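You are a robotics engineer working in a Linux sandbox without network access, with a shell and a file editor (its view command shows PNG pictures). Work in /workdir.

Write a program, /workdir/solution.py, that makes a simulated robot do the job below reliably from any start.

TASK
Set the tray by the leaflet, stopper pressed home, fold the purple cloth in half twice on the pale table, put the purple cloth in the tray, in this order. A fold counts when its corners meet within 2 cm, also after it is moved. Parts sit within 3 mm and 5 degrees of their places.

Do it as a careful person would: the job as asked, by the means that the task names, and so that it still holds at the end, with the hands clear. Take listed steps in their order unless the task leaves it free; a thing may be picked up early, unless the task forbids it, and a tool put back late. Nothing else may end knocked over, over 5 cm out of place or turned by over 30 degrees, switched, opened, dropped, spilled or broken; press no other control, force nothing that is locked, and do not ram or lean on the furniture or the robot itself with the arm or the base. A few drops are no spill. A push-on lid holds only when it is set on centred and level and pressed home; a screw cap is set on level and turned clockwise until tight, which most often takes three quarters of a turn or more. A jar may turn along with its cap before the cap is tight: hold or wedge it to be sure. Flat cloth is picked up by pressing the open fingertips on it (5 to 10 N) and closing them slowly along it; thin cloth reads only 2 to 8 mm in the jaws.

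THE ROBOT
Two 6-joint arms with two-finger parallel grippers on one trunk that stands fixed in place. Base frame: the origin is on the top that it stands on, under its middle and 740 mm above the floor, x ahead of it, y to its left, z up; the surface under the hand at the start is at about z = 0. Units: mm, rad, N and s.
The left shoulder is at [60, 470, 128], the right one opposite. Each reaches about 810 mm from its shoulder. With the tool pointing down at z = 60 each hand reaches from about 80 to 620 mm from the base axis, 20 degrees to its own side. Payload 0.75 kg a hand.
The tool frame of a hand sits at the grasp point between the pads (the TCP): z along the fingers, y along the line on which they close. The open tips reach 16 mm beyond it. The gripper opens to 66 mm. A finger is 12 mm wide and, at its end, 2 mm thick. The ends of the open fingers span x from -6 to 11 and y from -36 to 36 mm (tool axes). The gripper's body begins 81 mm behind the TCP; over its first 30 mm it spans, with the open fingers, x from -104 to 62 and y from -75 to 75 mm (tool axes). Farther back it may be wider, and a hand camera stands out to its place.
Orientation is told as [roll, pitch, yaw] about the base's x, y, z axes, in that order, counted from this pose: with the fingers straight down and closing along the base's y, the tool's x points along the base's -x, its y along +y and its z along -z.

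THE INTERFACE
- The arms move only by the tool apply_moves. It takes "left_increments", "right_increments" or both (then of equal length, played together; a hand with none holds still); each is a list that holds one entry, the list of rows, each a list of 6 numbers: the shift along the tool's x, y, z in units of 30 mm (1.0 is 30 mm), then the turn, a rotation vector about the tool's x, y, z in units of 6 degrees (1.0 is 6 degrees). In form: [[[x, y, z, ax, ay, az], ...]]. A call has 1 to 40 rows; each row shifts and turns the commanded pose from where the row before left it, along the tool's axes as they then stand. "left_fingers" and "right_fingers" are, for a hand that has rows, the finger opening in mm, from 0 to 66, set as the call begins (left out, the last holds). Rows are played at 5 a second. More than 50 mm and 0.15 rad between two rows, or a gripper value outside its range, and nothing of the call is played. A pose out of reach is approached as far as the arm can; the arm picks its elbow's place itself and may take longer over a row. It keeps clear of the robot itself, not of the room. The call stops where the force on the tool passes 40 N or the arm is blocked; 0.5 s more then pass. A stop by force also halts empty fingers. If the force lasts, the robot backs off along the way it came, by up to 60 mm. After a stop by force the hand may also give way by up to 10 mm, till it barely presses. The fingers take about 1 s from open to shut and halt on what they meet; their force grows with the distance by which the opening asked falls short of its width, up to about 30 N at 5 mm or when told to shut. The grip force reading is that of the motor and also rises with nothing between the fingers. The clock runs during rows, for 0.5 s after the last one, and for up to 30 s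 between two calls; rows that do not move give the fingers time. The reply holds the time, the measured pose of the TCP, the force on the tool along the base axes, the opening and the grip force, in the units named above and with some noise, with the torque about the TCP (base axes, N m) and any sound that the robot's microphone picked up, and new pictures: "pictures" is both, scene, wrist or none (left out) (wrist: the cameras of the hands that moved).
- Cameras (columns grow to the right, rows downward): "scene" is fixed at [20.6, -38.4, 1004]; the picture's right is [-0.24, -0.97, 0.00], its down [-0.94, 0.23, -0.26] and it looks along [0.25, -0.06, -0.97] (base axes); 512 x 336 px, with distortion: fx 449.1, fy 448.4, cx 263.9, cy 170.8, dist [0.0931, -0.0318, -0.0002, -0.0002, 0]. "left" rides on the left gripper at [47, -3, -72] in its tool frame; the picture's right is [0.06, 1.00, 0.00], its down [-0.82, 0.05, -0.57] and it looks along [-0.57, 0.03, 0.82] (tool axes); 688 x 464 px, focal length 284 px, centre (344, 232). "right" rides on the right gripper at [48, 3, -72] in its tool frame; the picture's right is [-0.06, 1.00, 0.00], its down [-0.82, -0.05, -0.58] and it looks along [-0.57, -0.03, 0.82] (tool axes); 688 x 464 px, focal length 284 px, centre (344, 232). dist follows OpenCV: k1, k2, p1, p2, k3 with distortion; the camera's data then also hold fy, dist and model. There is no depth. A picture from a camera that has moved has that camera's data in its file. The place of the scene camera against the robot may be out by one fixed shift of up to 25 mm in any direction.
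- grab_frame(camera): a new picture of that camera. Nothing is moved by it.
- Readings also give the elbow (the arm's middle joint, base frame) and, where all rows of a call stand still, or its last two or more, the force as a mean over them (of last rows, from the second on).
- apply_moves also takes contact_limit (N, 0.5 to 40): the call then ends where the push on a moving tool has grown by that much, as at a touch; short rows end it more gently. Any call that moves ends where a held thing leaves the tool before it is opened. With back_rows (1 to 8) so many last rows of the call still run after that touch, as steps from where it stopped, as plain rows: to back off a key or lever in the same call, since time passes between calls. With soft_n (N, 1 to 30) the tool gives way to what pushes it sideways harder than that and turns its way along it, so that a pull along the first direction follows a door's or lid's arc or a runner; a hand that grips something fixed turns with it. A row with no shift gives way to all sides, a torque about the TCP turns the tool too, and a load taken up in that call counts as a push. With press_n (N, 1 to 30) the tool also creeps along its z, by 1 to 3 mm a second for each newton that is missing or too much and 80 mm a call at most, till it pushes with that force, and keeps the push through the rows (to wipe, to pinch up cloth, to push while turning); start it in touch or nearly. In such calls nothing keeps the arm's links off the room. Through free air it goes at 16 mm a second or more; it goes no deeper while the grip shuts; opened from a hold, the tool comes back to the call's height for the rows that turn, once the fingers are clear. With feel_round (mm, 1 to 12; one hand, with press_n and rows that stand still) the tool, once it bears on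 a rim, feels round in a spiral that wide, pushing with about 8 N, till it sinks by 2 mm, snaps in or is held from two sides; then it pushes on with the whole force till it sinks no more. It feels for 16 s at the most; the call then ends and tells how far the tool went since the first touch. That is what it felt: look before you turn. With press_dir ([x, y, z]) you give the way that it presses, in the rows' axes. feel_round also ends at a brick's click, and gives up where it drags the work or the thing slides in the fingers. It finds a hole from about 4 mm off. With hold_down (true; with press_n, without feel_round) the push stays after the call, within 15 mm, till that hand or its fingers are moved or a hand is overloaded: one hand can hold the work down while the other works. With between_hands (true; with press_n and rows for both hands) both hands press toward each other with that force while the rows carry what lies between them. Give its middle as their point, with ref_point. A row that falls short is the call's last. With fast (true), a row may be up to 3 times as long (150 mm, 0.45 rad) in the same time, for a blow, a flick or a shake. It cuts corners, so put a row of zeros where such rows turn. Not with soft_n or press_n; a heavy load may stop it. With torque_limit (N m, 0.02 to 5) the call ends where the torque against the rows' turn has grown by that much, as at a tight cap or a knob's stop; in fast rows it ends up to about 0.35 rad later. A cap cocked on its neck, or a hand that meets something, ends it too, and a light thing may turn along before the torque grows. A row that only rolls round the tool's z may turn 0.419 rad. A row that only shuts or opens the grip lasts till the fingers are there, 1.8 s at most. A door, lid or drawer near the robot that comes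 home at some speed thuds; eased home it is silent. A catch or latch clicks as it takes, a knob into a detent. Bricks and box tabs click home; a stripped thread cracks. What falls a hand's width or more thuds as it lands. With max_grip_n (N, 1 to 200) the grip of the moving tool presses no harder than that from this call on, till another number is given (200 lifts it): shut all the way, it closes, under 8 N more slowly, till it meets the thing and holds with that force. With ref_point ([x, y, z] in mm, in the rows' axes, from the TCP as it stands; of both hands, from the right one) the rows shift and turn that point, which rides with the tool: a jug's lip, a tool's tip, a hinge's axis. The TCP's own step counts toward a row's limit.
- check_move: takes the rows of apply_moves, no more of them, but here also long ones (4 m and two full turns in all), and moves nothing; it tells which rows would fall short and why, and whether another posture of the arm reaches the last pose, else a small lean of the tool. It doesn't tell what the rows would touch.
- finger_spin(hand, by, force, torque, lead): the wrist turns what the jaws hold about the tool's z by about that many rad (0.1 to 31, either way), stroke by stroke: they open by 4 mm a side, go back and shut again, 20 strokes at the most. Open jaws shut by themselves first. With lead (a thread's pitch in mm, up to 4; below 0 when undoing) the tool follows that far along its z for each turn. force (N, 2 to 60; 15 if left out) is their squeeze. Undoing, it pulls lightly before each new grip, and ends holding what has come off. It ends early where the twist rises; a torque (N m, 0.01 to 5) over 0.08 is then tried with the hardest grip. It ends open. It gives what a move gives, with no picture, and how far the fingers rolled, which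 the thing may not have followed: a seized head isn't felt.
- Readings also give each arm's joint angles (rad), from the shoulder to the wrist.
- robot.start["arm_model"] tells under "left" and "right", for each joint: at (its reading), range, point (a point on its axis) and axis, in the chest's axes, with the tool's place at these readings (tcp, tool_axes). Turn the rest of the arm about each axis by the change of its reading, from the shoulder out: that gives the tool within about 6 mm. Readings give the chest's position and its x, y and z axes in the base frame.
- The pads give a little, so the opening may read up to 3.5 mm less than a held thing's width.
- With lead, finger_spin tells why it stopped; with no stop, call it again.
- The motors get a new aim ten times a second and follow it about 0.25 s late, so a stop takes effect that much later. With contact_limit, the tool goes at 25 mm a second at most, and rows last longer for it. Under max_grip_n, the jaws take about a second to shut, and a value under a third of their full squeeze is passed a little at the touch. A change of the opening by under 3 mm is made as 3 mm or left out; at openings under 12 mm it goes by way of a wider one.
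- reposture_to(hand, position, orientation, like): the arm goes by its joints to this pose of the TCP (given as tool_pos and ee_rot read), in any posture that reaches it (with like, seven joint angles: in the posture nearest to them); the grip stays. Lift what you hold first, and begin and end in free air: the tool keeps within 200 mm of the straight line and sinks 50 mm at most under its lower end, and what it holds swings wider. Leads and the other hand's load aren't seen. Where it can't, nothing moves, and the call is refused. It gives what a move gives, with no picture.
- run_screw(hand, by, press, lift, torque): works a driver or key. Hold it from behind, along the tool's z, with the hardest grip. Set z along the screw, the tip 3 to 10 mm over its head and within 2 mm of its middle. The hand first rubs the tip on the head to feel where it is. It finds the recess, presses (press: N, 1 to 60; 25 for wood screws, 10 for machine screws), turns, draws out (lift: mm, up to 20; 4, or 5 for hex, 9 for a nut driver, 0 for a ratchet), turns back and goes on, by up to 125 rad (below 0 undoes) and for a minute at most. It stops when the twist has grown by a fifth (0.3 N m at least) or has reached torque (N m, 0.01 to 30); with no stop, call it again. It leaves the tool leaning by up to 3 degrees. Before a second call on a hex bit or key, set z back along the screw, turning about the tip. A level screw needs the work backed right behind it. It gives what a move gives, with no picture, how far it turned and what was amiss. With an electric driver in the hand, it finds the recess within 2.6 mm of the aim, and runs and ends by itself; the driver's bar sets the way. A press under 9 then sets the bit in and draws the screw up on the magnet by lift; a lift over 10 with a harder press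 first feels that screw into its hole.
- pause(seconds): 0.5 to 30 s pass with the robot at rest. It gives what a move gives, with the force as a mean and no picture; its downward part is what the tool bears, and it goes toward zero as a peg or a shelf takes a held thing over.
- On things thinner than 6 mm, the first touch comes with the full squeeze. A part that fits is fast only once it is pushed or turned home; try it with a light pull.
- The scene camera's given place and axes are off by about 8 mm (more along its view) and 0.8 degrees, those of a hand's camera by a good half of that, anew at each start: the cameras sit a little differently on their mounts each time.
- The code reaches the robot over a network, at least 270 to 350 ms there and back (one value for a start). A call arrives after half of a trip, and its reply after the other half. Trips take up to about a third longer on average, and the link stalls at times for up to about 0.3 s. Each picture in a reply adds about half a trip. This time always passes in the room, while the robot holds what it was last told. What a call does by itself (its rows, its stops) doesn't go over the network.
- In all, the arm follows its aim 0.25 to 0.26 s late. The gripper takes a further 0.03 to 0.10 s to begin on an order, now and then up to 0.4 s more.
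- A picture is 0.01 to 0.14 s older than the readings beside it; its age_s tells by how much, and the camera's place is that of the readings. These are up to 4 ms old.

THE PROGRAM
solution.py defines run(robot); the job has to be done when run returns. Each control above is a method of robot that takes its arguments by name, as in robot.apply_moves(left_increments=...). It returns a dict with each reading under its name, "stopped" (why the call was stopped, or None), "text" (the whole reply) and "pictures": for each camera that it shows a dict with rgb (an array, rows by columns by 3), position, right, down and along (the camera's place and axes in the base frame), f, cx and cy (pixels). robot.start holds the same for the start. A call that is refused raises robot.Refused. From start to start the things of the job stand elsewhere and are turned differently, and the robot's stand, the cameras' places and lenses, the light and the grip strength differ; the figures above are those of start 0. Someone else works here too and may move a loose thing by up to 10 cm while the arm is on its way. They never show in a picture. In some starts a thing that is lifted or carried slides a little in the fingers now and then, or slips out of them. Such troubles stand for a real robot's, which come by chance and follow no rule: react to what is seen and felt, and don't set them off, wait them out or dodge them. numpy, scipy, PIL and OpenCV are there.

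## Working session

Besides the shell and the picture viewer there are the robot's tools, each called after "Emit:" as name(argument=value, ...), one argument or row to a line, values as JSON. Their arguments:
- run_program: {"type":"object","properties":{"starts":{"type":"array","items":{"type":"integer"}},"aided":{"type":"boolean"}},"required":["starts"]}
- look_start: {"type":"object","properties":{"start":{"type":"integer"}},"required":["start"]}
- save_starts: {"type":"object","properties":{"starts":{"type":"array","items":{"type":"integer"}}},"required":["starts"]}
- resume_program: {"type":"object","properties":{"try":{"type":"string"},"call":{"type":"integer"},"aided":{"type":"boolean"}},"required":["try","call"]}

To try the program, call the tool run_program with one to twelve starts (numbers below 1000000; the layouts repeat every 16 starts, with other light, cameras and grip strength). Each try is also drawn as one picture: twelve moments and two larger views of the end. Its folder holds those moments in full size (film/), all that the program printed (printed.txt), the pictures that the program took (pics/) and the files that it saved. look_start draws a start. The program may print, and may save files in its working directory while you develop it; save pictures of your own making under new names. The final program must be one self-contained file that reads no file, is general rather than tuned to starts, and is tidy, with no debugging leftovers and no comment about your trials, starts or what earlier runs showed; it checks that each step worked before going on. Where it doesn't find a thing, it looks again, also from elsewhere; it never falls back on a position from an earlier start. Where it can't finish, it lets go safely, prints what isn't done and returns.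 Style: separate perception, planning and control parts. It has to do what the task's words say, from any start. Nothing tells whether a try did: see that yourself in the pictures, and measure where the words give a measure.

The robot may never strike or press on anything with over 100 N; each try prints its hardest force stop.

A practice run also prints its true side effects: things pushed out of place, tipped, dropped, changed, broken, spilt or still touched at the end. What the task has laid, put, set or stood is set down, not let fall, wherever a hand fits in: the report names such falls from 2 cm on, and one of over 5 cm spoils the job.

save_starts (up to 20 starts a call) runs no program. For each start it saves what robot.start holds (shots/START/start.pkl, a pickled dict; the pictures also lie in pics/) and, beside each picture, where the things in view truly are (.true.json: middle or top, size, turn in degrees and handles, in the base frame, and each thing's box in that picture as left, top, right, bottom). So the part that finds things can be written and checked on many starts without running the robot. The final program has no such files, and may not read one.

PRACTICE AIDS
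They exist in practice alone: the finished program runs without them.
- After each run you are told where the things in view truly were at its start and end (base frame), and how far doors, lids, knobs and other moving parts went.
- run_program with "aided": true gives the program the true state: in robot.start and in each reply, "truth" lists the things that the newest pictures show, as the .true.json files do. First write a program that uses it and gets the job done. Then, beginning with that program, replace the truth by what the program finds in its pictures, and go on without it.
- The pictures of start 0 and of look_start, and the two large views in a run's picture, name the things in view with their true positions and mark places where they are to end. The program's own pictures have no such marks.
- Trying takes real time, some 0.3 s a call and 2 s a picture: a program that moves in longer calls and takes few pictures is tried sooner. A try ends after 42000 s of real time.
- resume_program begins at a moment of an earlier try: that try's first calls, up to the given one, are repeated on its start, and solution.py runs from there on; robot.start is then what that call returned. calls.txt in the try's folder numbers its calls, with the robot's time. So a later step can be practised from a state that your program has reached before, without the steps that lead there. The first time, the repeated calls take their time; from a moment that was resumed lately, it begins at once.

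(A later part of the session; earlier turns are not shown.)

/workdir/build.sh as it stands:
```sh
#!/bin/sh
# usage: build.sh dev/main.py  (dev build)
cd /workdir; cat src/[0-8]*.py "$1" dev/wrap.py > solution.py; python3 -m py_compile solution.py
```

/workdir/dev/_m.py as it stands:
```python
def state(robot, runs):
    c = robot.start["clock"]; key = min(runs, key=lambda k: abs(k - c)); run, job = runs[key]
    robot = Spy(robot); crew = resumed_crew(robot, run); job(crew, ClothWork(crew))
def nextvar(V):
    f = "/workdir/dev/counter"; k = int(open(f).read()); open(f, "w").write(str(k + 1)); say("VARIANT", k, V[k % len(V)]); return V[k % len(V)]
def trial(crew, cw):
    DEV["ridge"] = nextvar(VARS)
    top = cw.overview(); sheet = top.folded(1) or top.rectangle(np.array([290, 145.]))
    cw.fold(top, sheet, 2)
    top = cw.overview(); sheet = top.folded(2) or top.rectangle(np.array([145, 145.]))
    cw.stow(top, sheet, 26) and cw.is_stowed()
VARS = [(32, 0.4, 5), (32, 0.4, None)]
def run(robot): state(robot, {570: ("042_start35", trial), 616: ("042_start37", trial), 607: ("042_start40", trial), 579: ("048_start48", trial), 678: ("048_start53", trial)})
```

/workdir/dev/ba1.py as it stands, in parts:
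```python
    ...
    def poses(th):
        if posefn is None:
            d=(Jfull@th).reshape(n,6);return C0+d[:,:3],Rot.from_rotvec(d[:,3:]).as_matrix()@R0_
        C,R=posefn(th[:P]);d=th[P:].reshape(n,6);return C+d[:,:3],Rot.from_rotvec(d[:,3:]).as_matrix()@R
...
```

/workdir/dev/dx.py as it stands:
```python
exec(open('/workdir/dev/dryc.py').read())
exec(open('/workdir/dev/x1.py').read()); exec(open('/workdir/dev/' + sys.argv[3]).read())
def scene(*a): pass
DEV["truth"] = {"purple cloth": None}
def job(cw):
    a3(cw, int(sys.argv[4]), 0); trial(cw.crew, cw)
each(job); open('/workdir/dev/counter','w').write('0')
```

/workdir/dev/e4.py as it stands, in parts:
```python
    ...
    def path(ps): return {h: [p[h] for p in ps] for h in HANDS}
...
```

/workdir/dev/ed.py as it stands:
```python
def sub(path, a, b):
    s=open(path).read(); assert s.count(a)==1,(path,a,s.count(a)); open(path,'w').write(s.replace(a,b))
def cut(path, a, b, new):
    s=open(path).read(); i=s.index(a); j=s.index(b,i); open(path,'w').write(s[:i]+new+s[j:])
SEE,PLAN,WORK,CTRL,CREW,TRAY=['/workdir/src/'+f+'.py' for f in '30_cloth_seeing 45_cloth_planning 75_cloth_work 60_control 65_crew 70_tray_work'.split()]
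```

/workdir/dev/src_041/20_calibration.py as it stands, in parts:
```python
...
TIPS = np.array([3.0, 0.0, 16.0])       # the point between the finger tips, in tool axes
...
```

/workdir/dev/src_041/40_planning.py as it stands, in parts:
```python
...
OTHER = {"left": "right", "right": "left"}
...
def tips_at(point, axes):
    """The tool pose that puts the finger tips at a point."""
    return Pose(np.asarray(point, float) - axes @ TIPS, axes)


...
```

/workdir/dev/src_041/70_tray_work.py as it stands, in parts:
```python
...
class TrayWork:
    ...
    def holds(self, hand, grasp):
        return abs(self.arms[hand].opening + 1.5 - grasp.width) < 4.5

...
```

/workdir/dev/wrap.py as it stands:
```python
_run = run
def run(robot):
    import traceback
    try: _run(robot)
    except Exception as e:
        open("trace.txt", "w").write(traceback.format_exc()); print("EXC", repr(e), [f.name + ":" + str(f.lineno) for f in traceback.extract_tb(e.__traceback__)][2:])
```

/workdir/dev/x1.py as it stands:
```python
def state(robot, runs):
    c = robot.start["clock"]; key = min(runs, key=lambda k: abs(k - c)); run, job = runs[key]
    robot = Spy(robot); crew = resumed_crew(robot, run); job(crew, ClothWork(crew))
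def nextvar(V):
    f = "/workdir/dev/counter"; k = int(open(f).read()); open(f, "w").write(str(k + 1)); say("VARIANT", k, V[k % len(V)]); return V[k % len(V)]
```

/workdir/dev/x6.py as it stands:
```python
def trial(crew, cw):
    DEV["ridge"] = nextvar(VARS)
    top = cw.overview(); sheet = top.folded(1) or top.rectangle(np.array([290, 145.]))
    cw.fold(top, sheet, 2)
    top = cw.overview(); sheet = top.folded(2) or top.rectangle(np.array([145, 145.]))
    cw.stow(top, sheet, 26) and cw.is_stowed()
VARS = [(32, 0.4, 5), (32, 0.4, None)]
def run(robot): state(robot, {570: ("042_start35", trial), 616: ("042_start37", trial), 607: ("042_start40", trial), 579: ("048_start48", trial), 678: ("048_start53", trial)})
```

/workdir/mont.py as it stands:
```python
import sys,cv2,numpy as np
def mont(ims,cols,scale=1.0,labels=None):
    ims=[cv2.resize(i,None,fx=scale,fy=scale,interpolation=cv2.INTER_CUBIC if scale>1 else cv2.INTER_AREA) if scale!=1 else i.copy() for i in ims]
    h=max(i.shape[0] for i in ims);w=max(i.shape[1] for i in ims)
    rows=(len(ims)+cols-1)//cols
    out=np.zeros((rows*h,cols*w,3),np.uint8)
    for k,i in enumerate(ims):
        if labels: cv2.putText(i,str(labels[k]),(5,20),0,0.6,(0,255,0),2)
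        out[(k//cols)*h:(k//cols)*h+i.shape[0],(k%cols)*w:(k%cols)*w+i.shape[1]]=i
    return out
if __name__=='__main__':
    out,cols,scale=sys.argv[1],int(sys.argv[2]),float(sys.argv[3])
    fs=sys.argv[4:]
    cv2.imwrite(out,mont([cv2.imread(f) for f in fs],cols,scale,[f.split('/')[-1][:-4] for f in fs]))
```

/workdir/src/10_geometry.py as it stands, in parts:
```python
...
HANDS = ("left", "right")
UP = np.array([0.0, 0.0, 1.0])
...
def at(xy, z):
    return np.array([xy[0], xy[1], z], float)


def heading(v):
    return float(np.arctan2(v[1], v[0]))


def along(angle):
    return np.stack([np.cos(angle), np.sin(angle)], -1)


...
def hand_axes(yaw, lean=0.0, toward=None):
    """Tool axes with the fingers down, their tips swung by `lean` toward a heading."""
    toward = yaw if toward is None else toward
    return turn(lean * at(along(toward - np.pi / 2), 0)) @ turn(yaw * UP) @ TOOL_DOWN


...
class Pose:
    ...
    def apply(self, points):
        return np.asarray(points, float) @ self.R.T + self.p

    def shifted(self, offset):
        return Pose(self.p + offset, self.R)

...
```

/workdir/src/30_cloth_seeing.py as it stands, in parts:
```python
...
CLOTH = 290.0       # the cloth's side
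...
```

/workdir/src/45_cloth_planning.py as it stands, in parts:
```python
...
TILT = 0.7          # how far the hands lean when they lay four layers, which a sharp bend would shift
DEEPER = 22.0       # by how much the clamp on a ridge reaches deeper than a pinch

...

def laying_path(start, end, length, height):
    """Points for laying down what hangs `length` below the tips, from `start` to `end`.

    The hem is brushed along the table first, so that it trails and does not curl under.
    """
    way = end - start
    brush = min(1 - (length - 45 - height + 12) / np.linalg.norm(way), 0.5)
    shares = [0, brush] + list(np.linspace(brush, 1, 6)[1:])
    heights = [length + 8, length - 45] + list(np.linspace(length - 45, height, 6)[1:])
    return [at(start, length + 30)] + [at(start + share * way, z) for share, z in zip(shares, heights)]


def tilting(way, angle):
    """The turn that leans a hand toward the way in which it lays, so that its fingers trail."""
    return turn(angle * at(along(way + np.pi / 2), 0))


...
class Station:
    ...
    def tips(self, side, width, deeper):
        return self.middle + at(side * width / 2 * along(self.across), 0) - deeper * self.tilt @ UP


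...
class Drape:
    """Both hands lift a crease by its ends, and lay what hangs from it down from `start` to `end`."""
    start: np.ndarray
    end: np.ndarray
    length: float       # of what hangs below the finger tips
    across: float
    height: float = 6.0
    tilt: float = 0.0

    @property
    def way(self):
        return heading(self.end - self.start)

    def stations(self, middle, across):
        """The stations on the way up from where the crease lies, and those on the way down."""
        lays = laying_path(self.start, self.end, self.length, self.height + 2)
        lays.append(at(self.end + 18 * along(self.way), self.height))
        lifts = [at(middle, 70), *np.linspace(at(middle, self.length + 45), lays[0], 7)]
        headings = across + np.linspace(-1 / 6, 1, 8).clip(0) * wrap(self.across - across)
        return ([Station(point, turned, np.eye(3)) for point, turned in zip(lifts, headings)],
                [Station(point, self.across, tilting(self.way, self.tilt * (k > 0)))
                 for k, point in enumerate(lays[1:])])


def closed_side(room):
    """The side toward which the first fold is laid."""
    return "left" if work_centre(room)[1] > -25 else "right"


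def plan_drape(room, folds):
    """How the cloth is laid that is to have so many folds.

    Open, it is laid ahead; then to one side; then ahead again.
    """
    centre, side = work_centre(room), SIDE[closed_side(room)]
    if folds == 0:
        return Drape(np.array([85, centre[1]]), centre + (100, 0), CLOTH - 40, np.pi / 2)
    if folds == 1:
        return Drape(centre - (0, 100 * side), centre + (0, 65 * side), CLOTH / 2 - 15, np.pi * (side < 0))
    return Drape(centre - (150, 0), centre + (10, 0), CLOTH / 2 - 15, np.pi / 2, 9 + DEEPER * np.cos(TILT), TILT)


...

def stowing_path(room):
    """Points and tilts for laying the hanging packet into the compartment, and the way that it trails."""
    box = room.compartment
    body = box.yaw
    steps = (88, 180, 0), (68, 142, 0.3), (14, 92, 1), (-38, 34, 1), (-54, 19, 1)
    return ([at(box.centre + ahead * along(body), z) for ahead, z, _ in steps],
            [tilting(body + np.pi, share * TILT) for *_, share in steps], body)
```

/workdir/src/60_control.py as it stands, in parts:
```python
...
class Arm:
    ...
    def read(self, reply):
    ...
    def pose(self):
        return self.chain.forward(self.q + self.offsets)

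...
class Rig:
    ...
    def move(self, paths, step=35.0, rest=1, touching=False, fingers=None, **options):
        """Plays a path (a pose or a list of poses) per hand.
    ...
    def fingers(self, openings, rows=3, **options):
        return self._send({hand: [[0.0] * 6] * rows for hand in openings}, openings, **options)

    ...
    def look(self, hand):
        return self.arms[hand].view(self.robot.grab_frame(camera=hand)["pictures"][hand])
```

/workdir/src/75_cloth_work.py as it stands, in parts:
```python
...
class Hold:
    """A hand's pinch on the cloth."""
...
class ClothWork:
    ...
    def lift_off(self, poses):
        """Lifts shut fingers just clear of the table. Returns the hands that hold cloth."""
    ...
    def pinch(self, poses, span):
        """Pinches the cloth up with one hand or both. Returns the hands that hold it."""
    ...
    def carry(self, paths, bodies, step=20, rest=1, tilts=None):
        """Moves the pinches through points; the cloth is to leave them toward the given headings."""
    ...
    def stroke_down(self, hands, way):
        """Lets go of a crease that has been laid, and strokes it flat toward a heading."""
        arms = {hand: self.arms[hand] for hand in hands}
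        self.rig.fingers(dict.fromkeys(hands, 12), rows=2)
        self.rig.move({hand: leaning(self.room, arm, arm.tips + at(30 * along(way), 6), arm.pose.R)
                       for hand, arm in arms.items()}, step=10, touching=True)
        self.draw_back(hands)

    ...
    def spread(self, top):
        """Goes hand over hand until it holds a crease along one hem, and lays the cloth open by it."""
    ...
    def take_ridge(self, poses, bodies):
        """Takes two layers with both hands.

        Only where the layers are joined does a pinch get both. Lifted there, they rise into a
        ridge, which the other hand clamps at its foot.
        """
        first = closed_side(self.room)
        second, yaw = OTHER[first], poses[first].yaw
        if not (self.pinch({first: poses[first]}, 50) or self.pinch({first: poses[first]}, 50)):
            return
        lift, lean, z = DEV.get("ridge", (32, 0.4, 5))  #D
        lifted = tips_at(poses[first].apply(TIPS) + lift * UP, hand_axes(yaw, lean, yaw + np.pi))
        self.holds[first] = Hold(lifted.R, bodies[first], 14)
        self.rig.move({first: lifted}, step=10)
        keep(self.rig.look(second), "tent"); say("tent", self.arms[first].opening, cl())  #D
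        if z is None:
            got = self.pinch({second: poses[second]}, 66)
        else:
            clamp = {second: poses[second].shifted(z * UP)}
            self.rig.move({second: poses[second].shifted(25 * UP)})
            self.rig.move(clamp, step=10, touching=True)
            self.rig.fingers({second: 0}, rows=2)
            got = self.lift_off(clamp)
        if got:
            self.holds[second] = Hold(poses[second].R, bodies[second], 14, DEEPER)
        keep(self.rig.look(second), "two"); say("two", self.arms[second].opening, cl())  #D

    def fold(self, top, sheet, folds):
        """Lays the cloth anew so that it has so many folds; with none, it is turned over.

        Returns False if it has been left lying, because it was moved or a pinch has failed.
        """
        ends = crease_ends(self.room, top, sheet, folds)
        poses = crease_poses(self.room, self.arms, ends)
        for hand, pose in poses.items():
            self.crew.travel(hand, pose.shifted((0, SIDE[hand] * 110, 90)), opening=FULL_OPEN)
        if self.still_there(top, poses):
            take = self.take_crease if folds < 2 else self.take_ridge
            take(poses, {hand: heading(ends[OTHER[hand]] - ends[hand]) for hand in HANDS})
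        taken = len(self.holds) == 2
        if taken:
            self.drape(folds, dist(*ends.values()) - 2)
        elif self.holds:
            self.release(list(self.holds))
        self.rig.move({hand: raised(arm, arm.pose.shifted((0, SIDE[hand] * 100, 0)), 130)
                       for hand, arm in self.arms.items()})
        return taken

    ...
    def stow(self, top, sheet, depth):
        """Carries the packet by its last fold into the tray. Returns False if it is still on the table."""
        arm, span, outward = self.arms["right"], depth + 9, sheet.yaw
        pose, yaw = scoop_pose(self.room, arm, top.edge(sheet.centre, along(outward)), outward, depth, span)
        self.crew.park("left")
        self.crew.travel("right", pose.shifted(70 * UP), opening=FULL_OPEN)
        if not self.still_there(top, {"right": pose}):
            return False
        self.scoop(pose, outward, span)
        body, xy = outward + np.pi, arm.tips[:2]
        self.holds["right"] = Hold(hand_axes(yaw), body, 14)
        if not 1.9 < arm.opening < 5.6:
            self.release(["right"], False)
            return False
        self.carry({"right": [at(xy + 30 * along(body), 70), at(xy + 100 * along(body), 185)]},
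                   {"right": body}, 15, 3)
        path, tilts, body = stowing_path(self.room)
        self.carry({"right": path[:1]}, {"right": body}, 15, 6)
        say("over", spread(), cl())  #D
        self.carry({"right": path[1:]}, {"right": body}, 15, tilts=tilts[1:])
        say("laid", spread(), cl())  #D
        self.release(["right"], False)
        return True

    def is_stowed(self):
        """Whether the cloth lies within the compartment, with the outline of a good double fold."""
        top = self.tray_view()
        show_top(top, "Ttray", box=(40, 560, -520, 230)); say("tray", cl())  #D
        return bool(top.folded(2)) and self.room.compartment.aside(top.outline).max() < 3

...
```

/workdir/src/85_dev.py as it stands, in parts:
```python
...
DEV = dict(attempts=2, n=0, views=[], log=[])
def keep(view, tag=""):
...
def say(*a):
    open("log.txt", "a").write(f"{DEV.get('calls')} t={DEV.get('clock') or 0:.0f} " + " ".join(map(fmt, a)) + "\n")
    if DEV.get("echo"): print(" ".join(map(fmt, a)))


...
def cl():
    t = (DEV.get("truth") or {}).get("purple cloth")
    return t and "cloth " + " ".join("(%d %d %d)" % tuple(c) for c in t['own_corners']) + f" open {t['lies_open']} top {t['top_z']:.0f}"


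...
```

View /workdir/v/a.png

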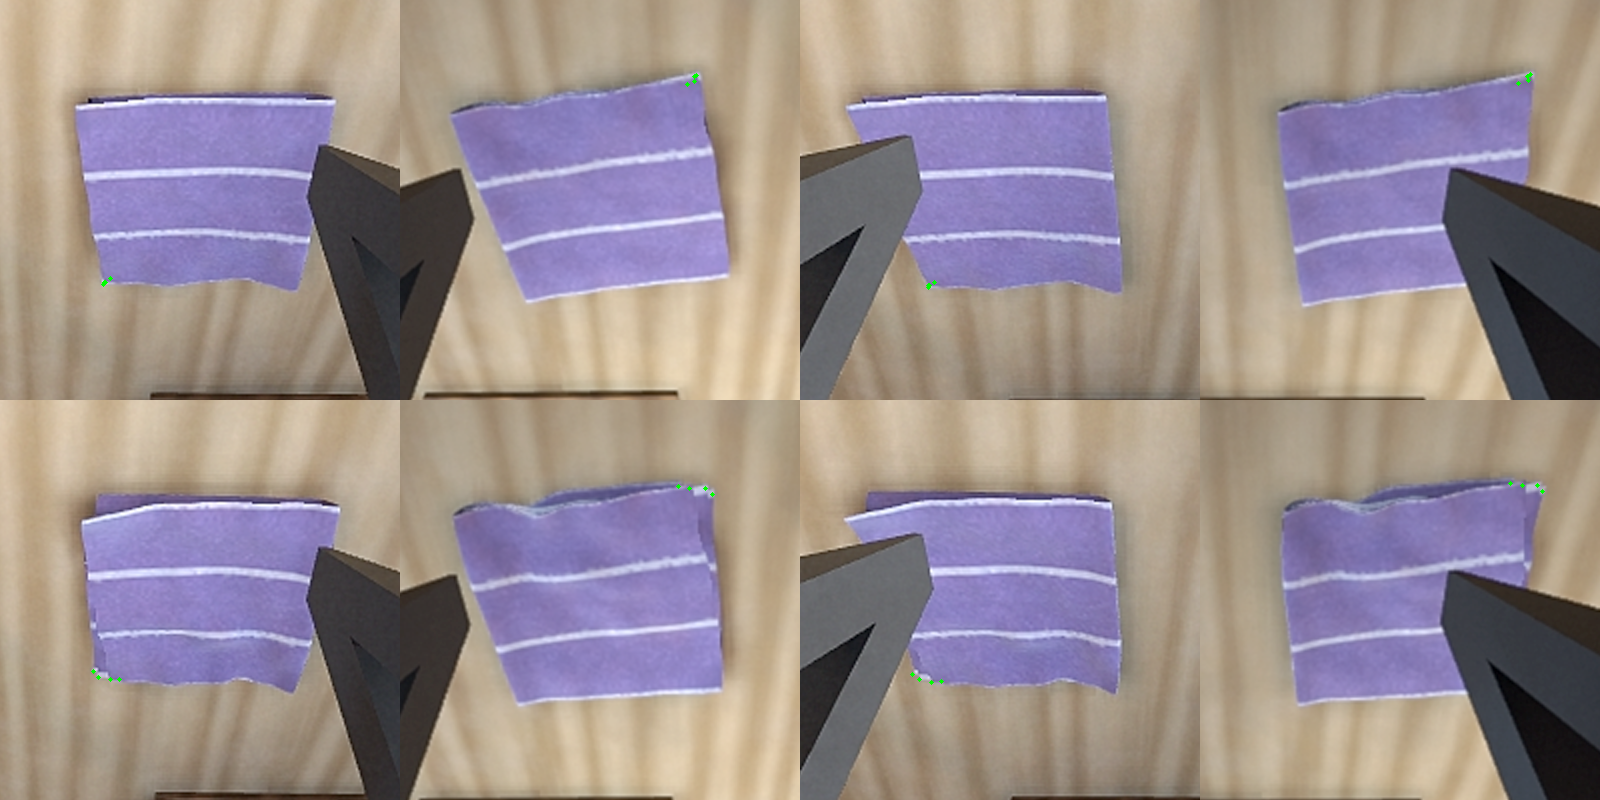

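```bash
cd /workdir && python3 - <<'EOF'
import glob,re,collections
T=collections.Counter()
for f in sorted(glob.glob('runs/04[1-9]*/log.txt')):
    last={}
    for l in open(f):
        m=re.search(r'pinch \(([a-z ]+)\) \d+ .*\)\) ([\d.]+) \((.*)\) \((.*)\)',l)
        if m and ' ' not in m[1]:
            last[m[1]]=[float(m[2]),float(m[3]),float(m[4])]
        if 'holding' in l:
            for h,o,g in re.findall(r'\((left|right) ([\d.]+) ([-\d.]+)\)',l):
                if h in last:
                    t,a,b=last.pop(h); T[(round(t),round(float(o)/.4)*.4 if t>4 else round(float(o)), int(float(g)//4*4))]+=1
for k in sorted(T): print('t%d o%.1f g%d:%d'%(*k,T[k]),end=' | ')
EOF
ls runs/*/log.pkl | tail -3
```

```text
t3 o2.0 g28:1 | t4 o1.2 g28:1 | t4 o1.6 g28:1 | t4 o1.6 g32:2 | t4 o2.0 g4:1 | t4 o2.0 g28:4 | t4 o2.0 g32:11 | t4 o2.4 g4:1 | t4 o2.4 g28:1 | t4 o2.4 g32:1 | t4 o3.2 g28:1 | t4 o4.8 g20:1 | t4 o7.2 g24:1 | t4 o8.0 g28:1 | t4 o8.8 g32:1 | t4 o9.6 g28:1 | t5 o2.0 g8:1 | t5 o2.0 g28:3 | t5 o2.0 g32:2 | t5 o2.4 g28:2 | t5 o10.0 g24:1 | t8 o1.2 g28:2 | t8 o1.2 g32:3 | t8 o1.6 g28:2 | t8 o1.6 g32:11 | t8 o2.0 g0:1 | t8 o2.0 g4:9 | t8 o2.0 g8:9 | t8 o2.0 g28:4 | t8 o2.0 g32:5 | t8 o2.4 g0:13 | t8 o2.4 g4:24 | t8 o2.4 g8:4 | t8 o2.4 g12:2 | t8 o2.4 g32:1 | t8 o2.8 g4:2 | t8 o3.2 g4:2 | t8 o3.2 g8:4 | t8 o3.2 g12:2 | t8 o3.6 g4:2 | t8 o3.6 g8:1 | t8 o3.6 g32:1 | t8 o4.0 g4:2 | t8 o4.0 g8:2 | t8 o4.4 g4:1 | t8 o4.8 g28:1 | t9 o1.6 g28:1 | t9 o2.4 g4:5 | t9 o2.8 g8:1 | runs/002_start0/log.pkl
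runs/012_start11/log.pkl
```

```bash
cd /workdir; python3 - <<'EOF'
exec(open('dev/ed.py').read())
sub(WORK,'''say("two", self.arms[second].opening, cl())  #D''','''say("two", self.arms[second].opening, cl())  #D
        for _ in range(3): say("regrip", [(a.opening, a.grip) for a in self.arms.values()]); self.rig.fingers(dict.fromkeys(HANDS, 0), rows=1)  #D
        say(self.rig.reply["text"][:60], [l for l in self.rig.reply["text"].split("\\n") if not l.startswith(("left_", "right_", "chest"))])  #D''')
EOF
echo 0 > dev/counter && ./build.sh dev/_m.py
cat > dev/l.sh <<'EOF'
#!/bin/sh
grep -hE "${2:-VARIANT|pinch|two|regrip|holding|hung|sheet 2|scooped|over T|laid T|SETB|stop}" /workdir/runs/$1*/log.txt | sed 's/ open [0-9.]*//; s/^[0-9]* //' | cut -c1-${3:-135}
EOF
chmod +x dev/l.sh
```

```text
(no output)
```

Emit:
resume_program(
  try="042_start35",
  call=233,
  aided=true,
)

```text
start 35: the program ran to its end; ended at 681 s after 45 calls; force stops 0; side effects: none; picture: runs/051_start35/film.png
truly, at the start (base frame, mm): compress tray middle [347.0, -368.0, 11.0], turned -87.0 degrees; teal flask middle [365.0, 183.0, 44.0], turned 147.0 degrees; dipping bowl middle [443.0, 32.0, 21.0], turned 80.0 degrees; cork stopper middle [338.0, 238.0, 21.0], turned -93.0 degrees; purple cloth middle [350.0, 4.0, 19.0], its own corners [[378.0, 50.0, 1.0], [365.0, -74.0, 1.0], [311.0, 62.0, 22.0], [327.0, 128.0, 2.0]], 23% lying open; pale table top [335.0, -60.0, 0.0], turned -90.0 degrees; tray top [344.0, -323.0, 8.0], turned -87.0 degrees; small board middle [328.0, 239.0, 10.0], turned -93.0 degrees; leaflet middle [616.0, -51.0, 133.0], turned -92.0 degrees; yellow t-shirt middle [323.0, 445.0, 35.0], its own corners (two of the hem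, then the upper outer ends) [[262.0, 443.0, 2.0], [320.0, 448.0, 1.0], [357.0, 352.0, 1.0], [280.0, 516.0, 1.0]], the middle of its top edge [407.0, 431.0, 2.0], 19% lying open
truly, at the end (base frame, mm): compress tray middle [347.0, -368.0, 11.0], turned -87.0 degrees; teal flask middle [406.0, -466.0, 44.0], turned 42.0 degrees; dipping bowl middle [309.0, -472.0, 29.0], turned 66.0 degrees; cork stopper middle [406.0, -466.0, 81.0], turned 164.0 degrees; purple cloth middle [243.0, -6.0, 4.0], its own corners [[156.0, -62.0, 2.0], [191.0, -73.0, 3.0], [175.0, -76.0, 1.0], [161.0, -64.0, 1.0]], 27% lying open; pale table top [335.0, -60.0, 0.0], turned -90.0 degrees; tray top [344.0, -323.0, 8.0], turned -87.0 degrees; yellow t-shirt middle [323.0, 445.0, 35.0], its own corners (two of the hem, then the upper outer ends) [[262.0, 443.0, 2.0], [320.0, 448.0, 1.0], [357.0, 352.0, 1.0], [280.0, 516.0, 1.0]], the middle of its top edge [407.0, 431.0, 2.0], 19% lying open; small board middle [327.0, 240.0, 10.0], turned -93.0 degrees; leaflet middle [616.0, -51.0, 133.0], turned -92.0 degrees
```

```bash
cd /workdir && dev/l.sh 051; grep -A3 "clock" runs/051*/log.txt | cut -c1-300
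```

```text
None t=570 VARIANT 0 (32 0.4 5)
t=603 pinch (left) 50 (([1.3 -1.4 2.1] 7.1)) 4.6 (2.4) (2.4)
t=616 two 2.8 cloth (155 -30 1) (170 -34 3) (370 -42 1) (372 -41 1) top 58
t=616 regrip ((2.4 29.9) (2.8 29.3))
t=617 regrip ((2.4 30) (2.8 30.3))
t=618 regrip ((2.4 30) (2.8 30))
t=625 holding ((left 2.4 30) (right 2.8 30.1))
t=625 hung 2 [126 45 160] cloth (109 -76 28) (91 -73 52) (140 -84 44) (125 -75 37) top 182
t=632 holding ((left 2.4 29.8) (right 3.2 30.4))
t=647 sheet 2 [247 -11.0] [11.5 3.0] -1 0.856 [6.7 15.8 7.7 4.1] [2.1 3.2 2.7 2.3] TRUE pairs 4 10 max 25
t=678 scooped 1.6 TRUE pairs 5 18 max 38 cloth (156 -62 2) (193 -70 4) (175 -76 1) (161 -64 1) top 27
20 t=620 clock: 619.5
left_tool_pos: [274.5, 98.4, 51.6]
left_ee_rot: (clock: 619.5 left joints allow a turn about the tool's z of: [5.236, -0.873] right joints allow a turn about the tool's z of: [0.349, -5.585])
21 t=625 holding ((left 2.4 30) (right 2.8 30.1))
21 t=625 hung 2 [126 45 160] cloth (109 -76 28) (91 -73 52) (140 -84 44) (125 -75 37) open 0.08 top 182
23 t=632 holding ((left 2.4 29.8) (right 3.2 30.4))
```

```bash
cd /workdir && grep -h tent runs/04[3-9]*/log.txt runs/05*/log.txt | cut -c1-120; python3 - <<'EOF'
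import cv2,glob,pickle,numpy as np
from mont import mont
ims=[];lab=[]
for r in ('046','047','048_start48','048_start53','051'):
  for p in ('tent','two'):
    fs=sorted(glob.glob(f'runs/{r}*/d*_{p}_*'))
    if fs: ims+=[cv2.resize(cv2.imread(fs[0])[0:340,170:520],(290,282))]; lab+=[r]
cv2.imwrite('v/a.png',mont(ims[::2]+ims[1::2],5,1,lab[::2]+lab[1::2]))
EOF
```

```text
12 t=608 tent 4 cloth (141 -11 1) (143 -9 2) (396 -20 2) (397 -23 1) open 0.41 top 67
15 t=608 tent 2.4 cloth (138 23 1) (140 25 2) (413 29 2) (416 25 1) open 0.41 top 72
12 t=608 tent 3.2 cloth (136 -14 1) (138 -11 2) (405 -21 2) (407 -25 1) open 0.43 top 59
14 t=610 tent 3.6 cloth (136 -15 1) (138 -13 2) (403 -22 2) (404 -26 1) open 0.43 top 59
269 t=730 tent 2.2 cloth (407 -42 6) (134 -33 5) (155 110 22) (370 -41 2) open 0.43 top 57
244 t=618 tent 3.3 cloth (415 -2 4) (410 -3 5) (144 -6 2) (143 -3 1) open 0.44 top 57
265 t=714 tent 2.1 cloth (401 -27 6) (400 -25 7) (139 -33 1) (138 -34 1) open 0.43 top 61
423 t=1172 tent 2.4 cloth (133 -41 1) (138 -38 2) (404 -29 9) (410 -26 2) open 0.44 top 60
12 t=608 tent 4 cloth (136 -15 1) (138 -12 2) (406 -23 2) (408 -27 1) open 0.44 top 55
12 t=608 tent 3.6 cloth (133 -15 1) (135 -13 2) (406 -22 2) (407 -26 1) open 0.44 top 57
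12 t=604 tent 2.4 cloth (134 -14 1) (136 -12 2) (405 -22 2) (407 -26 1) open 0.43 top 58
```

View /workdir/v/a.png

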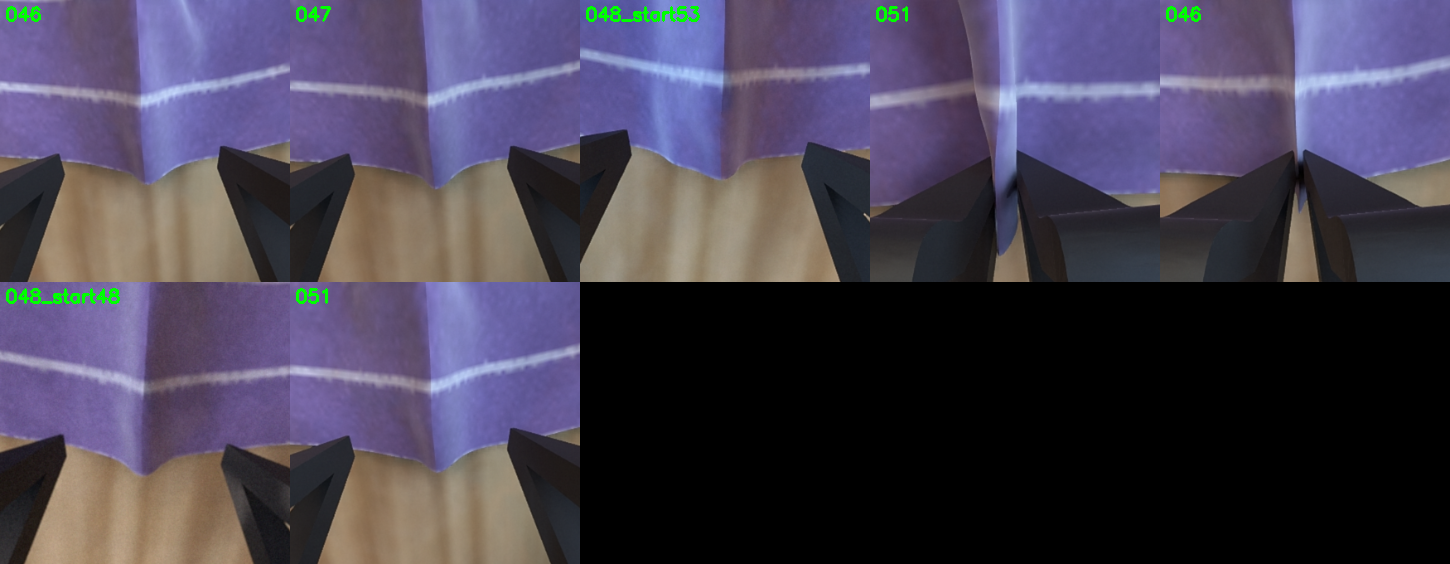

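```bash
cd /workdir; python3 - <<'EOF'
exec(open('dev/ed.py').read())
cut(WORK,'''        lift, lean, z = DEV.get(''','''    def fold(self''','''        lift, lean, z = DEV.get("ridge", (65, 0.4, 18))  #D
        for lift in [*DEV.get("lifts", []), lift]:  #D
            lifted = tips_at(poses[first].apply(TIPS) + lift * UP, hand_axes(yaw, lean, yaw + np.pi))
            self.rig.move({first: lifted}, step=10)
            keep(self.rig.look(second), "tent"); say("tent", self.arms[first].opening, cl())  #D
        self.holds[first] = Hold(lifted.R, bodies[first], 14)
        clamp = {second: poses[second].shifted(z * UP)}
        self.rig.move(clamp, step=10)
        keep(self.rig.look(second), "tent")  #D
        self.rig.fingers({second: 0}, rows=2)
        if self.lift_off(clamp):
            self.holds[second] = Hold(poses[second].R, bodies[second], 14, DEEPER)
        keep(self.rig.look(second), "two"); say("two", self.arms[second].opening, cl())  #D

''')
sub(WORK,'''        if not (self.pinch({first: poses[first]}, 50)''','''        self.rig.move({second: poses[second].shifted(at(45 * along(poses[second].yaw), 45))})
        if not (self.pinch({first: poses[first]}, 50)''')
EOF
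sed -i 's/^VARS = .*/VARS = [(75, 0.4, 20), (60, 0.4, 15)]; DEV["lifts"] = [45, 60]/' dev/x6.py; cat dev/x1.py dev/x6.py > dev/_m.py; ./build.sh dev/_m.py; python3 dev/dx.py "[3,4]" q x6.py 1 | cut -c1-100
```

```text
3 ok None [275. -10.] 623 [48, 6] [['trial', 'stow', 'release', 'fingers', ('right', 'tray', array([
4 ok None [275. -50.] 621 [48, 6] [['trial', 'stow', 'release', 'fingers', ('right', 'tray', array([
```

Emit:
resume_program(
  try="042_start35",
  call=233,
  aided=true,
)

```text
start 35: the program ran to its end; ended at 715 s after 55 calls; force stops 0; side effects: none; picture: runs/052_start35/film.png
truly, at the start (base frame, mm): compress tray middle [347.0, -368.0, 11.0], turned -87.0 degrees; teal flask middle [365.0, 183.0, 44.0], turned 147.0 degrees; dipping bowl middle [443.0, 32.0, 21.0], turned 80.0 degrees; cork stopper middle [338.0, 238.0, 21.0], turned -93.0 degrees; purple cloth middle [350.0, 4.0, 19.0], its own corners [[378.0, 50.0, 1.0], [365.0, -74.0, 1.0], [311.0, 62.0, 22.0], [327.0, 128.0, 2.0]], 23% lying open; pale table top [335.0, -60.0, 0.0], turned -90.0 degrees; tray top [344.0, -323.0, 8.0], turned -87.0 degrees; small board middle [328.0, 239.0, 10.0], turned -93.0 degrees; leaflet middle [616.0, -51.0, 133.0], turned -92.0 degrees; yellow t-shirt middle [323.0, 445.0, 35.0], its own corners (two of the hem, then the upper outer ends) [[262.0, 443.0, 2.0], [320.0, 448.0, 1.0], [357.0, 352.0, 1.0], [280.0, 516.0, 1.0]], the middle of its top edge [407.0, 431.0, 2.0], 19% lying open
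truly, at the end (base frame, mm): compress tray middle [347.0, -368.0, 11.0], turned -87.0 degrees; teal flask middle [406.0, -466.0, 44.0], turned 42.0 degrees; dipping bowl middle [309.0, -472.0, 29.0], turned 66.0 degrees; cork stopper middle [406.0, -466.0, 81.0], turned 164.0 degrees; purple cloth middle [347.0, -326.0, 18.0], its own corners [[420.0, -382.0, 9.0], [408.0, -391.0, 9.0], [381.0, -325.0, 9.0], [411.0, -373.0, 9.0]], 25% lying open; pale table top [335.0, -60.0, 0.0], turned -90.0 degrees; tray top [344.0, -323.0, 8.0], turned -87.0 degrees; yellow t-shirt middle [323.0, 445.0, 35.0], its own corners (two of the hem, then the upper outer ends) [[262.0, 443.0, 2.0], [320.0, 448.0, 1.0], [357.0, 352.0, 1.0], [280.0, 516.0, 1.0]], the middle of its top edge [407.0, 431.0, 2.0], 19% lying open; small board middle [327.0, 240.0, 10.0], turned -93.0 degrees; leaflet middle [616.0, -51.0, 133.0], turned -92.0 degrees
```

```bash
cd /workdir && sed -i 's/VARIANT|pinch/VARIANT|tent/' dev/l.sh; dev/l.sh 052; cat > dev/f6.py <<'EOF'
import cv2,glob,sys; sys.path.insert(0,'/workdir')
from mont import mont
fs=[f for r in sys.argv[1:] for f in sorted(glob.glob(f'runs/{r}*/d*')) if '_tent_' in f or '_two_' in f or '_scoop_' in f]
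cv2.imwrite('v/a.png',mont([cv2.resize(cv2.imread(f)[0:340,170:520],(260,252)) for f in fs],min(len(fs),6),1))
EOF
python3 dev/f6.py 052
```

```text
None t=570 VARIANT 0 (75 0.4 20)
t=610 tent 2.4 cloth (141 -11 1) (143 -9 2) (397 -18 2) (399 -22 1) top 71
t=611 tent 2.4 cloth (146 -11 1) (148 -9 2) (392 -17 2) (393 -21 1) top 74
t=613 tent 2.4 cloth (156 -9 1) (159 -7 2) (380 -9 2) (381 -13 1) top 91
t=620 two 2.8 cloth (172 -15 1) (175 -13 2) (369 -13 2) (370 -17 1) top 91
t=627 holding ((left 2.4 30.2) (right 2.8 30))
t=627 hung 2 [125 46 160] cloth (138 -62 41) (135 -58 46) (148 -83 53) (146 -85 50) top 187
t=633 holding ((left 2.4 30.2) (right 2.8 29.8))
t=649 sheet 2 [251 -8.7] [8.0 1.5] 3.57 0.831 [6.0 7.6 2.9 6.4] [3.6 3.1 3.5 2.5] TRUE pairs 7 11 max 45
t=680 scooped 2.4 TRUE pairs 6 11 max 41 cloth (183 -85 1) (189 -85 2) (221 -70 1) (188 -74 1) top 23
t=685 holding ((right 2.4 29.7))
t=692 holding ((right 2.4 29.1))
t=692 over TRUE pairs 9 16 max 32 cloth (410 -403 42) (403 -408 42) (392 -378 46) (395 -391 38) top 195
t=697 holding ((right 2.4 30.4))
t=697 laid TRUE pairs 13 17 max 71 cloth (420 -382 9) (406 -391 9) (381 -325 9) (411 -373 9) top 38
t=714 sheet 2 [344 -328] [-3.5 14.0] 0.573 0.692 [15.1 9.6 2.9 15.4] [7.5 1.6 9.1 3.6] TRUE pairs 13 15 max 71
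```

View /workdir/v/a.png

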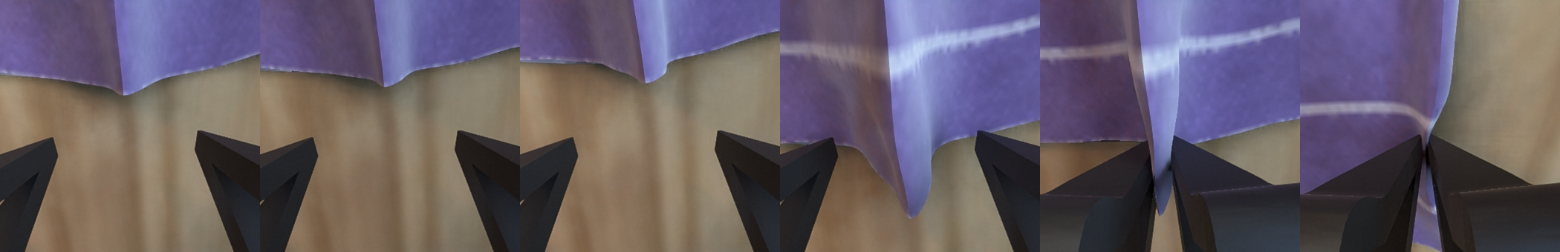

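```bash
cd /workdir; python3 - <<'EOF'
exec(open('dev/ed.py').read())
cut(WORK,'''        first = closed_side(self.room)
''','''    def fold(self''','''        first = closed_side(self.room)
        second, yaw = OTHER[first], poses[first].yaw
        self.rig.move({second: poses[second].shifted(at(25 * along(poses[second].yaw), 45))})
        if not (self.pinch({first: poses[first]}, 50) or self.pinch({first: poses[first]}, 50)):
            return
        poses = {first: tips_at(poses[first].apply(TIPS), hand_axes(yaw, 0.4, yaw + np.pi)),
                 second: poses[second]}
        self.holds[first] = Hold(poses[first].R, bodies[first], 14)
        for *heights, opening in DEV.get("ridge", ((35, 35, 66), (42, 7, 56), (52, 10, 30), (60, 14, 16), (66, 18, 0))):
            lifted = {hand: pose.shifted(height * UP) for (hand, pose), height in zip(poses.items(), heights)}
            self.rig.move(lifted, step=10 if opening > 50 else 4, fingers={second: opening}, touching=True)
            keep(self.rig.look(second), "tent"); say("tent", self.arms[first].opening, self.arms[second].opening, cl())  #D
        self.rig.fingers({second: 0}, rows=2)
        if self.lift_off({second: lifted[second]}):
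            self.holds[second] = Hold(poses[second].R, bodies[second], 14, DEEPER)
        say("two", self.arms[second].opening, cl())  #D

''')
cut(WORK,'''        body, xy = outward + np.pi''','''    def is_stowed''','''        self.holds["right"] = Hold(hand_axes(yaw), outward + np.pi, 14)
        if not 1.9 < arm.opening < 5.6:
            self.stroke_down(["right"], outward)
            return False
        path, ways = stowing_path(self.room, arm.tips[:2], outward)
        for k in range(0, len(path), 5):  #D
            self.carry({"right": path[k:k + 5]}, {"right": ways[k:k + 5] + np.pi}, 14); keep(self.rig.look("right"), "scoop"); say("over", spread(), cl())  #D
        self.stroke_down(["right"], ways[-1])
        return True

''')
cut(PLAN,'''def stowing_path''','''
    return ([at(box.centre''','''def stowing_path(room, start, way):
    """Points for drawing the packet by its last fold over the rim, and the headings that it takes on."""
    box = room.compartment
    ends = [start, start + 70 * along(way), box.point(-220, 0), box.point(-30, 0)]
    shares = np.linspace(0, 1, 14)[1:, None]
    curve = sum(weight * shares ** k * (1 - shares) ** (3 - k) * end
                for k, (weight, end) in enumerate(zip((1, 3, 3, 1), ends)))
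    path = [at(xy, min(25 + 15 * k, 65)) for k, xy in enumerate(curve)]
    path += [at(box.point(20, 0), 30), at(box.point(44, 0), TRAY_FLOOR + 7)]
    tail, ways = start - 75 * along(way), []
    for point in path:
        ways.append(heading(point[:2] - tail))
        tail = point[:2] - 75 * along(ways[-1])
    return path, np.array(ways)
@@''')
cut(PLAN,"@@","body)\n","@@"); sub(PLAN,"@@body)\n","")
sub(PLAN,"DEEPER = 22.0 ","DEEPER = 10.0 ")
cut(PLAN,"def laying_path","def tilting",'''def laying_path(start, end, length, height, brush=45):
    """Points for laying down what hangs `length` below the tips, from `start` to `end`.

    The hem is brushed along the table first, so that it trails and does not curl under.
    """
    way = end - start
    first = min(1 - (length - brush - height + 12) / np.linalg.norm(way), 0.5)
    shares = [0, *np.linspace(first, 1, 6)]
    heights = [length + 8, *np.linspace(length - brush, height, 6)]
    return [at(start, length + 30)] + [at(start + share * way, z) for share, z in zip(shares, heights)]


''')
sub(PLAN,"self.length, self.height + 2)","self.length, self.height + 2, self.brush)")
sub(PLAN,"    tilt: float = 0.0\n","    tilt: float = 0.0\n    brush: float = 45.0\n")
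sub(PLAN,"centre + (10, 0), CLOTH / 2 - 15, np.pi / 2, 9 + DEEPER * np.cos(TILT), TILT)","centre + (20, 0), CLOTH / 2 - 25, np.pi / 2,\n                 9 + DEEPER * np.cos(TILT), TILT, 22)")
EOF
sed -i '/DEV\["ridge"\] = nextvar/d; s/^VARS = .*//' dev/x6.py; cat dev/x1.py dev/x6.py > dev/_m.py; ./build.sh dev/_m.py; python3 dev/dx.py "[3,4,5,7]" q x6.py 1 | cut -c1-200
```

```text
3 ok None [275. -10.] 680 [48, 11] []
4 ok None [275. -50.] 682 [48, 11] []
5 ok None [275. -55.] 682 [48, 10] []
7 ok None [275.  20.] 679 [48, 10] []
```

Emit:
resume_program(
  try="042_start35",
  call=233,
  aided=true,
)

```text
start 35: the program ran to its end; ended at 725 s after 62 calls; force stops 0; side effects: none; picture: runs/053_start35/film.png
truly, at the start (base frame, mm): compress tray middle [347.0, -368.0, 11.0], turned -87.0 degrees; teal flask middle [365.0, 183.0, 44.0], turned 147.0 degrees; dipping bowl middle [443.0, 32.0, 21.0], turned 80.0 degrees; cork stopper middle [338.0, 238.0, 21.0], turned -93.0 degrees; purple cloth middle [350.0, 4.0, 19.0], its own corners [[378.0, 50.0, 1.0], [365.0, -74.0, 1.0], [311.0, 62.0, 22.0], [327.0, 128.0, 2.0]], 23% lying open; pale table top [335.0, -60.0, 0.0], turned -90.0 degrees; tray top [344.0, -323.0, 8.0], turned -87.0 degrees; small board middle [328.0, 239.0, 10.0], turned -93.0 degrees; leaflet middle [616.0, -51.0, 133.0], turned -92.0 degrees; yellow t-shirt middle [323.0, 445.0, 35.0], its own corners (two of the hem, then the upper outer ends) [[262.0, 443.0, 2.0], [320.0, 448.0, 1.0], [357.0, 352.0, 1.0], [280.0, 516.0, 1.0]], the middle of its top edge [407.0, 431.0, 2.0], 19% lying open
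truly, at the end (base frame, mm): compress tray middle [347.0, -368.0, 11.0], turned -87.0 degrees; teal flask middle [406.0, -466.0, 44.0], turned 42.0 degrees; dipping bowl middle [309.0, -472.0, 29.0], turned 66.0 degrees; cork stopper middle [406.0, -466.0, 81.0], turned 164.0 degrees; purple cloth middle [341.0, -306.0, 11.0], its own corners [[274.0, -228.0, 12.0], [272.0, -236.0, 13.0], [280.0, -236.0, 9.0], [282.0, -228.0, 11.0]], 26% lying open; pale table top [335.0, -60.0, 0.0], turned -90.0 degrees; tray top [344.0, -323.0, 8.0], turned -87.0 degrees; yellow t-shirt middle [323.0, 445.0, 35.0], its own corners (two of the hem, then the upper outer ends) [[262.0, 443.0, 2.0], [320.0, 448.0, 1.0], [357.0, 352.0, 1.0], [280.0, 516.0, 1.0]], the middle of its top edge [407.0, 431.0, 2.0], 19% lying open; small board middle [327.0, 240.0, 10.0], turned -93.0 degrees; leaflet middle [616.0, -51.0, 133.0], turned -92.0 degrees
```

```bash
cd /workdir && dev/l.sh 053 | grep -v "holding ((right"; python3 dev/f6.py 053
```

```text
t=608 tent 2.4 65.6 cloth (135 -14 1) (137 -11 2) (406 -19 2) (407 -23 1) top 60
t=610 tent 2.4 55.6 cloth (137 -14 1) (139 -11 2) (403 -18 2) (404 -22 1) top 61
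t=613 tent 2.4 30.4 cloth (149 -13 1) (152 -11 2) (389 -13 2) (391 -17 1) top 77
t=615 tent 2.4 15.6 cloth (152 -13 1) (155 -11 2) (384 -14 2) (386 -18 1) top 79
t=617 tent 2.4 3.2 cloth (161 -15 1) (165 -13 2) (371 -16 2) (371 -21 1) top 88
t=621 two 3.2 cloth (165 -16 1) (169 -14 2) (370 -15 2) (371 -20 1) top 88
t=626 holding ((left 2.4 30) (right 3.2 30.5))
t=626 hung 2 [127 45 158] cloth (110 -79 40) (104 -74 47) (133 -66 43) (128 -68 40) top 182
t=632 holding ((left 2.4 29.4) (right 3.2 30.1))
t=648 sheet 2 [258 -8.6] [8.0 8.0] 6.43 0.776 [15.0 13.7 2.6 5.4] [11.0 2.0 3.2 2.6] TRUE pairs 6 10 max 20
t=678 scooped 3.2 TRUE pairs 7 10 max 18 cloth (192 -93 1) (198 -91 3) (202 -78 1) (192 -79 1) top 27
t=682 over TRUE pairs 6 10 max 17 cloth (232 -73 1) (237 -75 3) (247 -65 1) (238 -61 1) top 86
t=697 over TRUE pairs 10 14 max 29 cloth (379 -106 1) (371 -92 4) (367 -119 1) (377 -120 1) top 82
t=702 over TRUE pairs 8 8 max 13 cloth (274 -228 13) (272 -236 13) (280 -236 9) (282 -228 12) top 37
t=725 sheet 2 [342 -311] [6.0 13.5] -2.99 0.802 [6.2 3.4 5.8 8.3] [3.8 2.9 2.9 4.1] TRUE pairs 8 8 max 13
```

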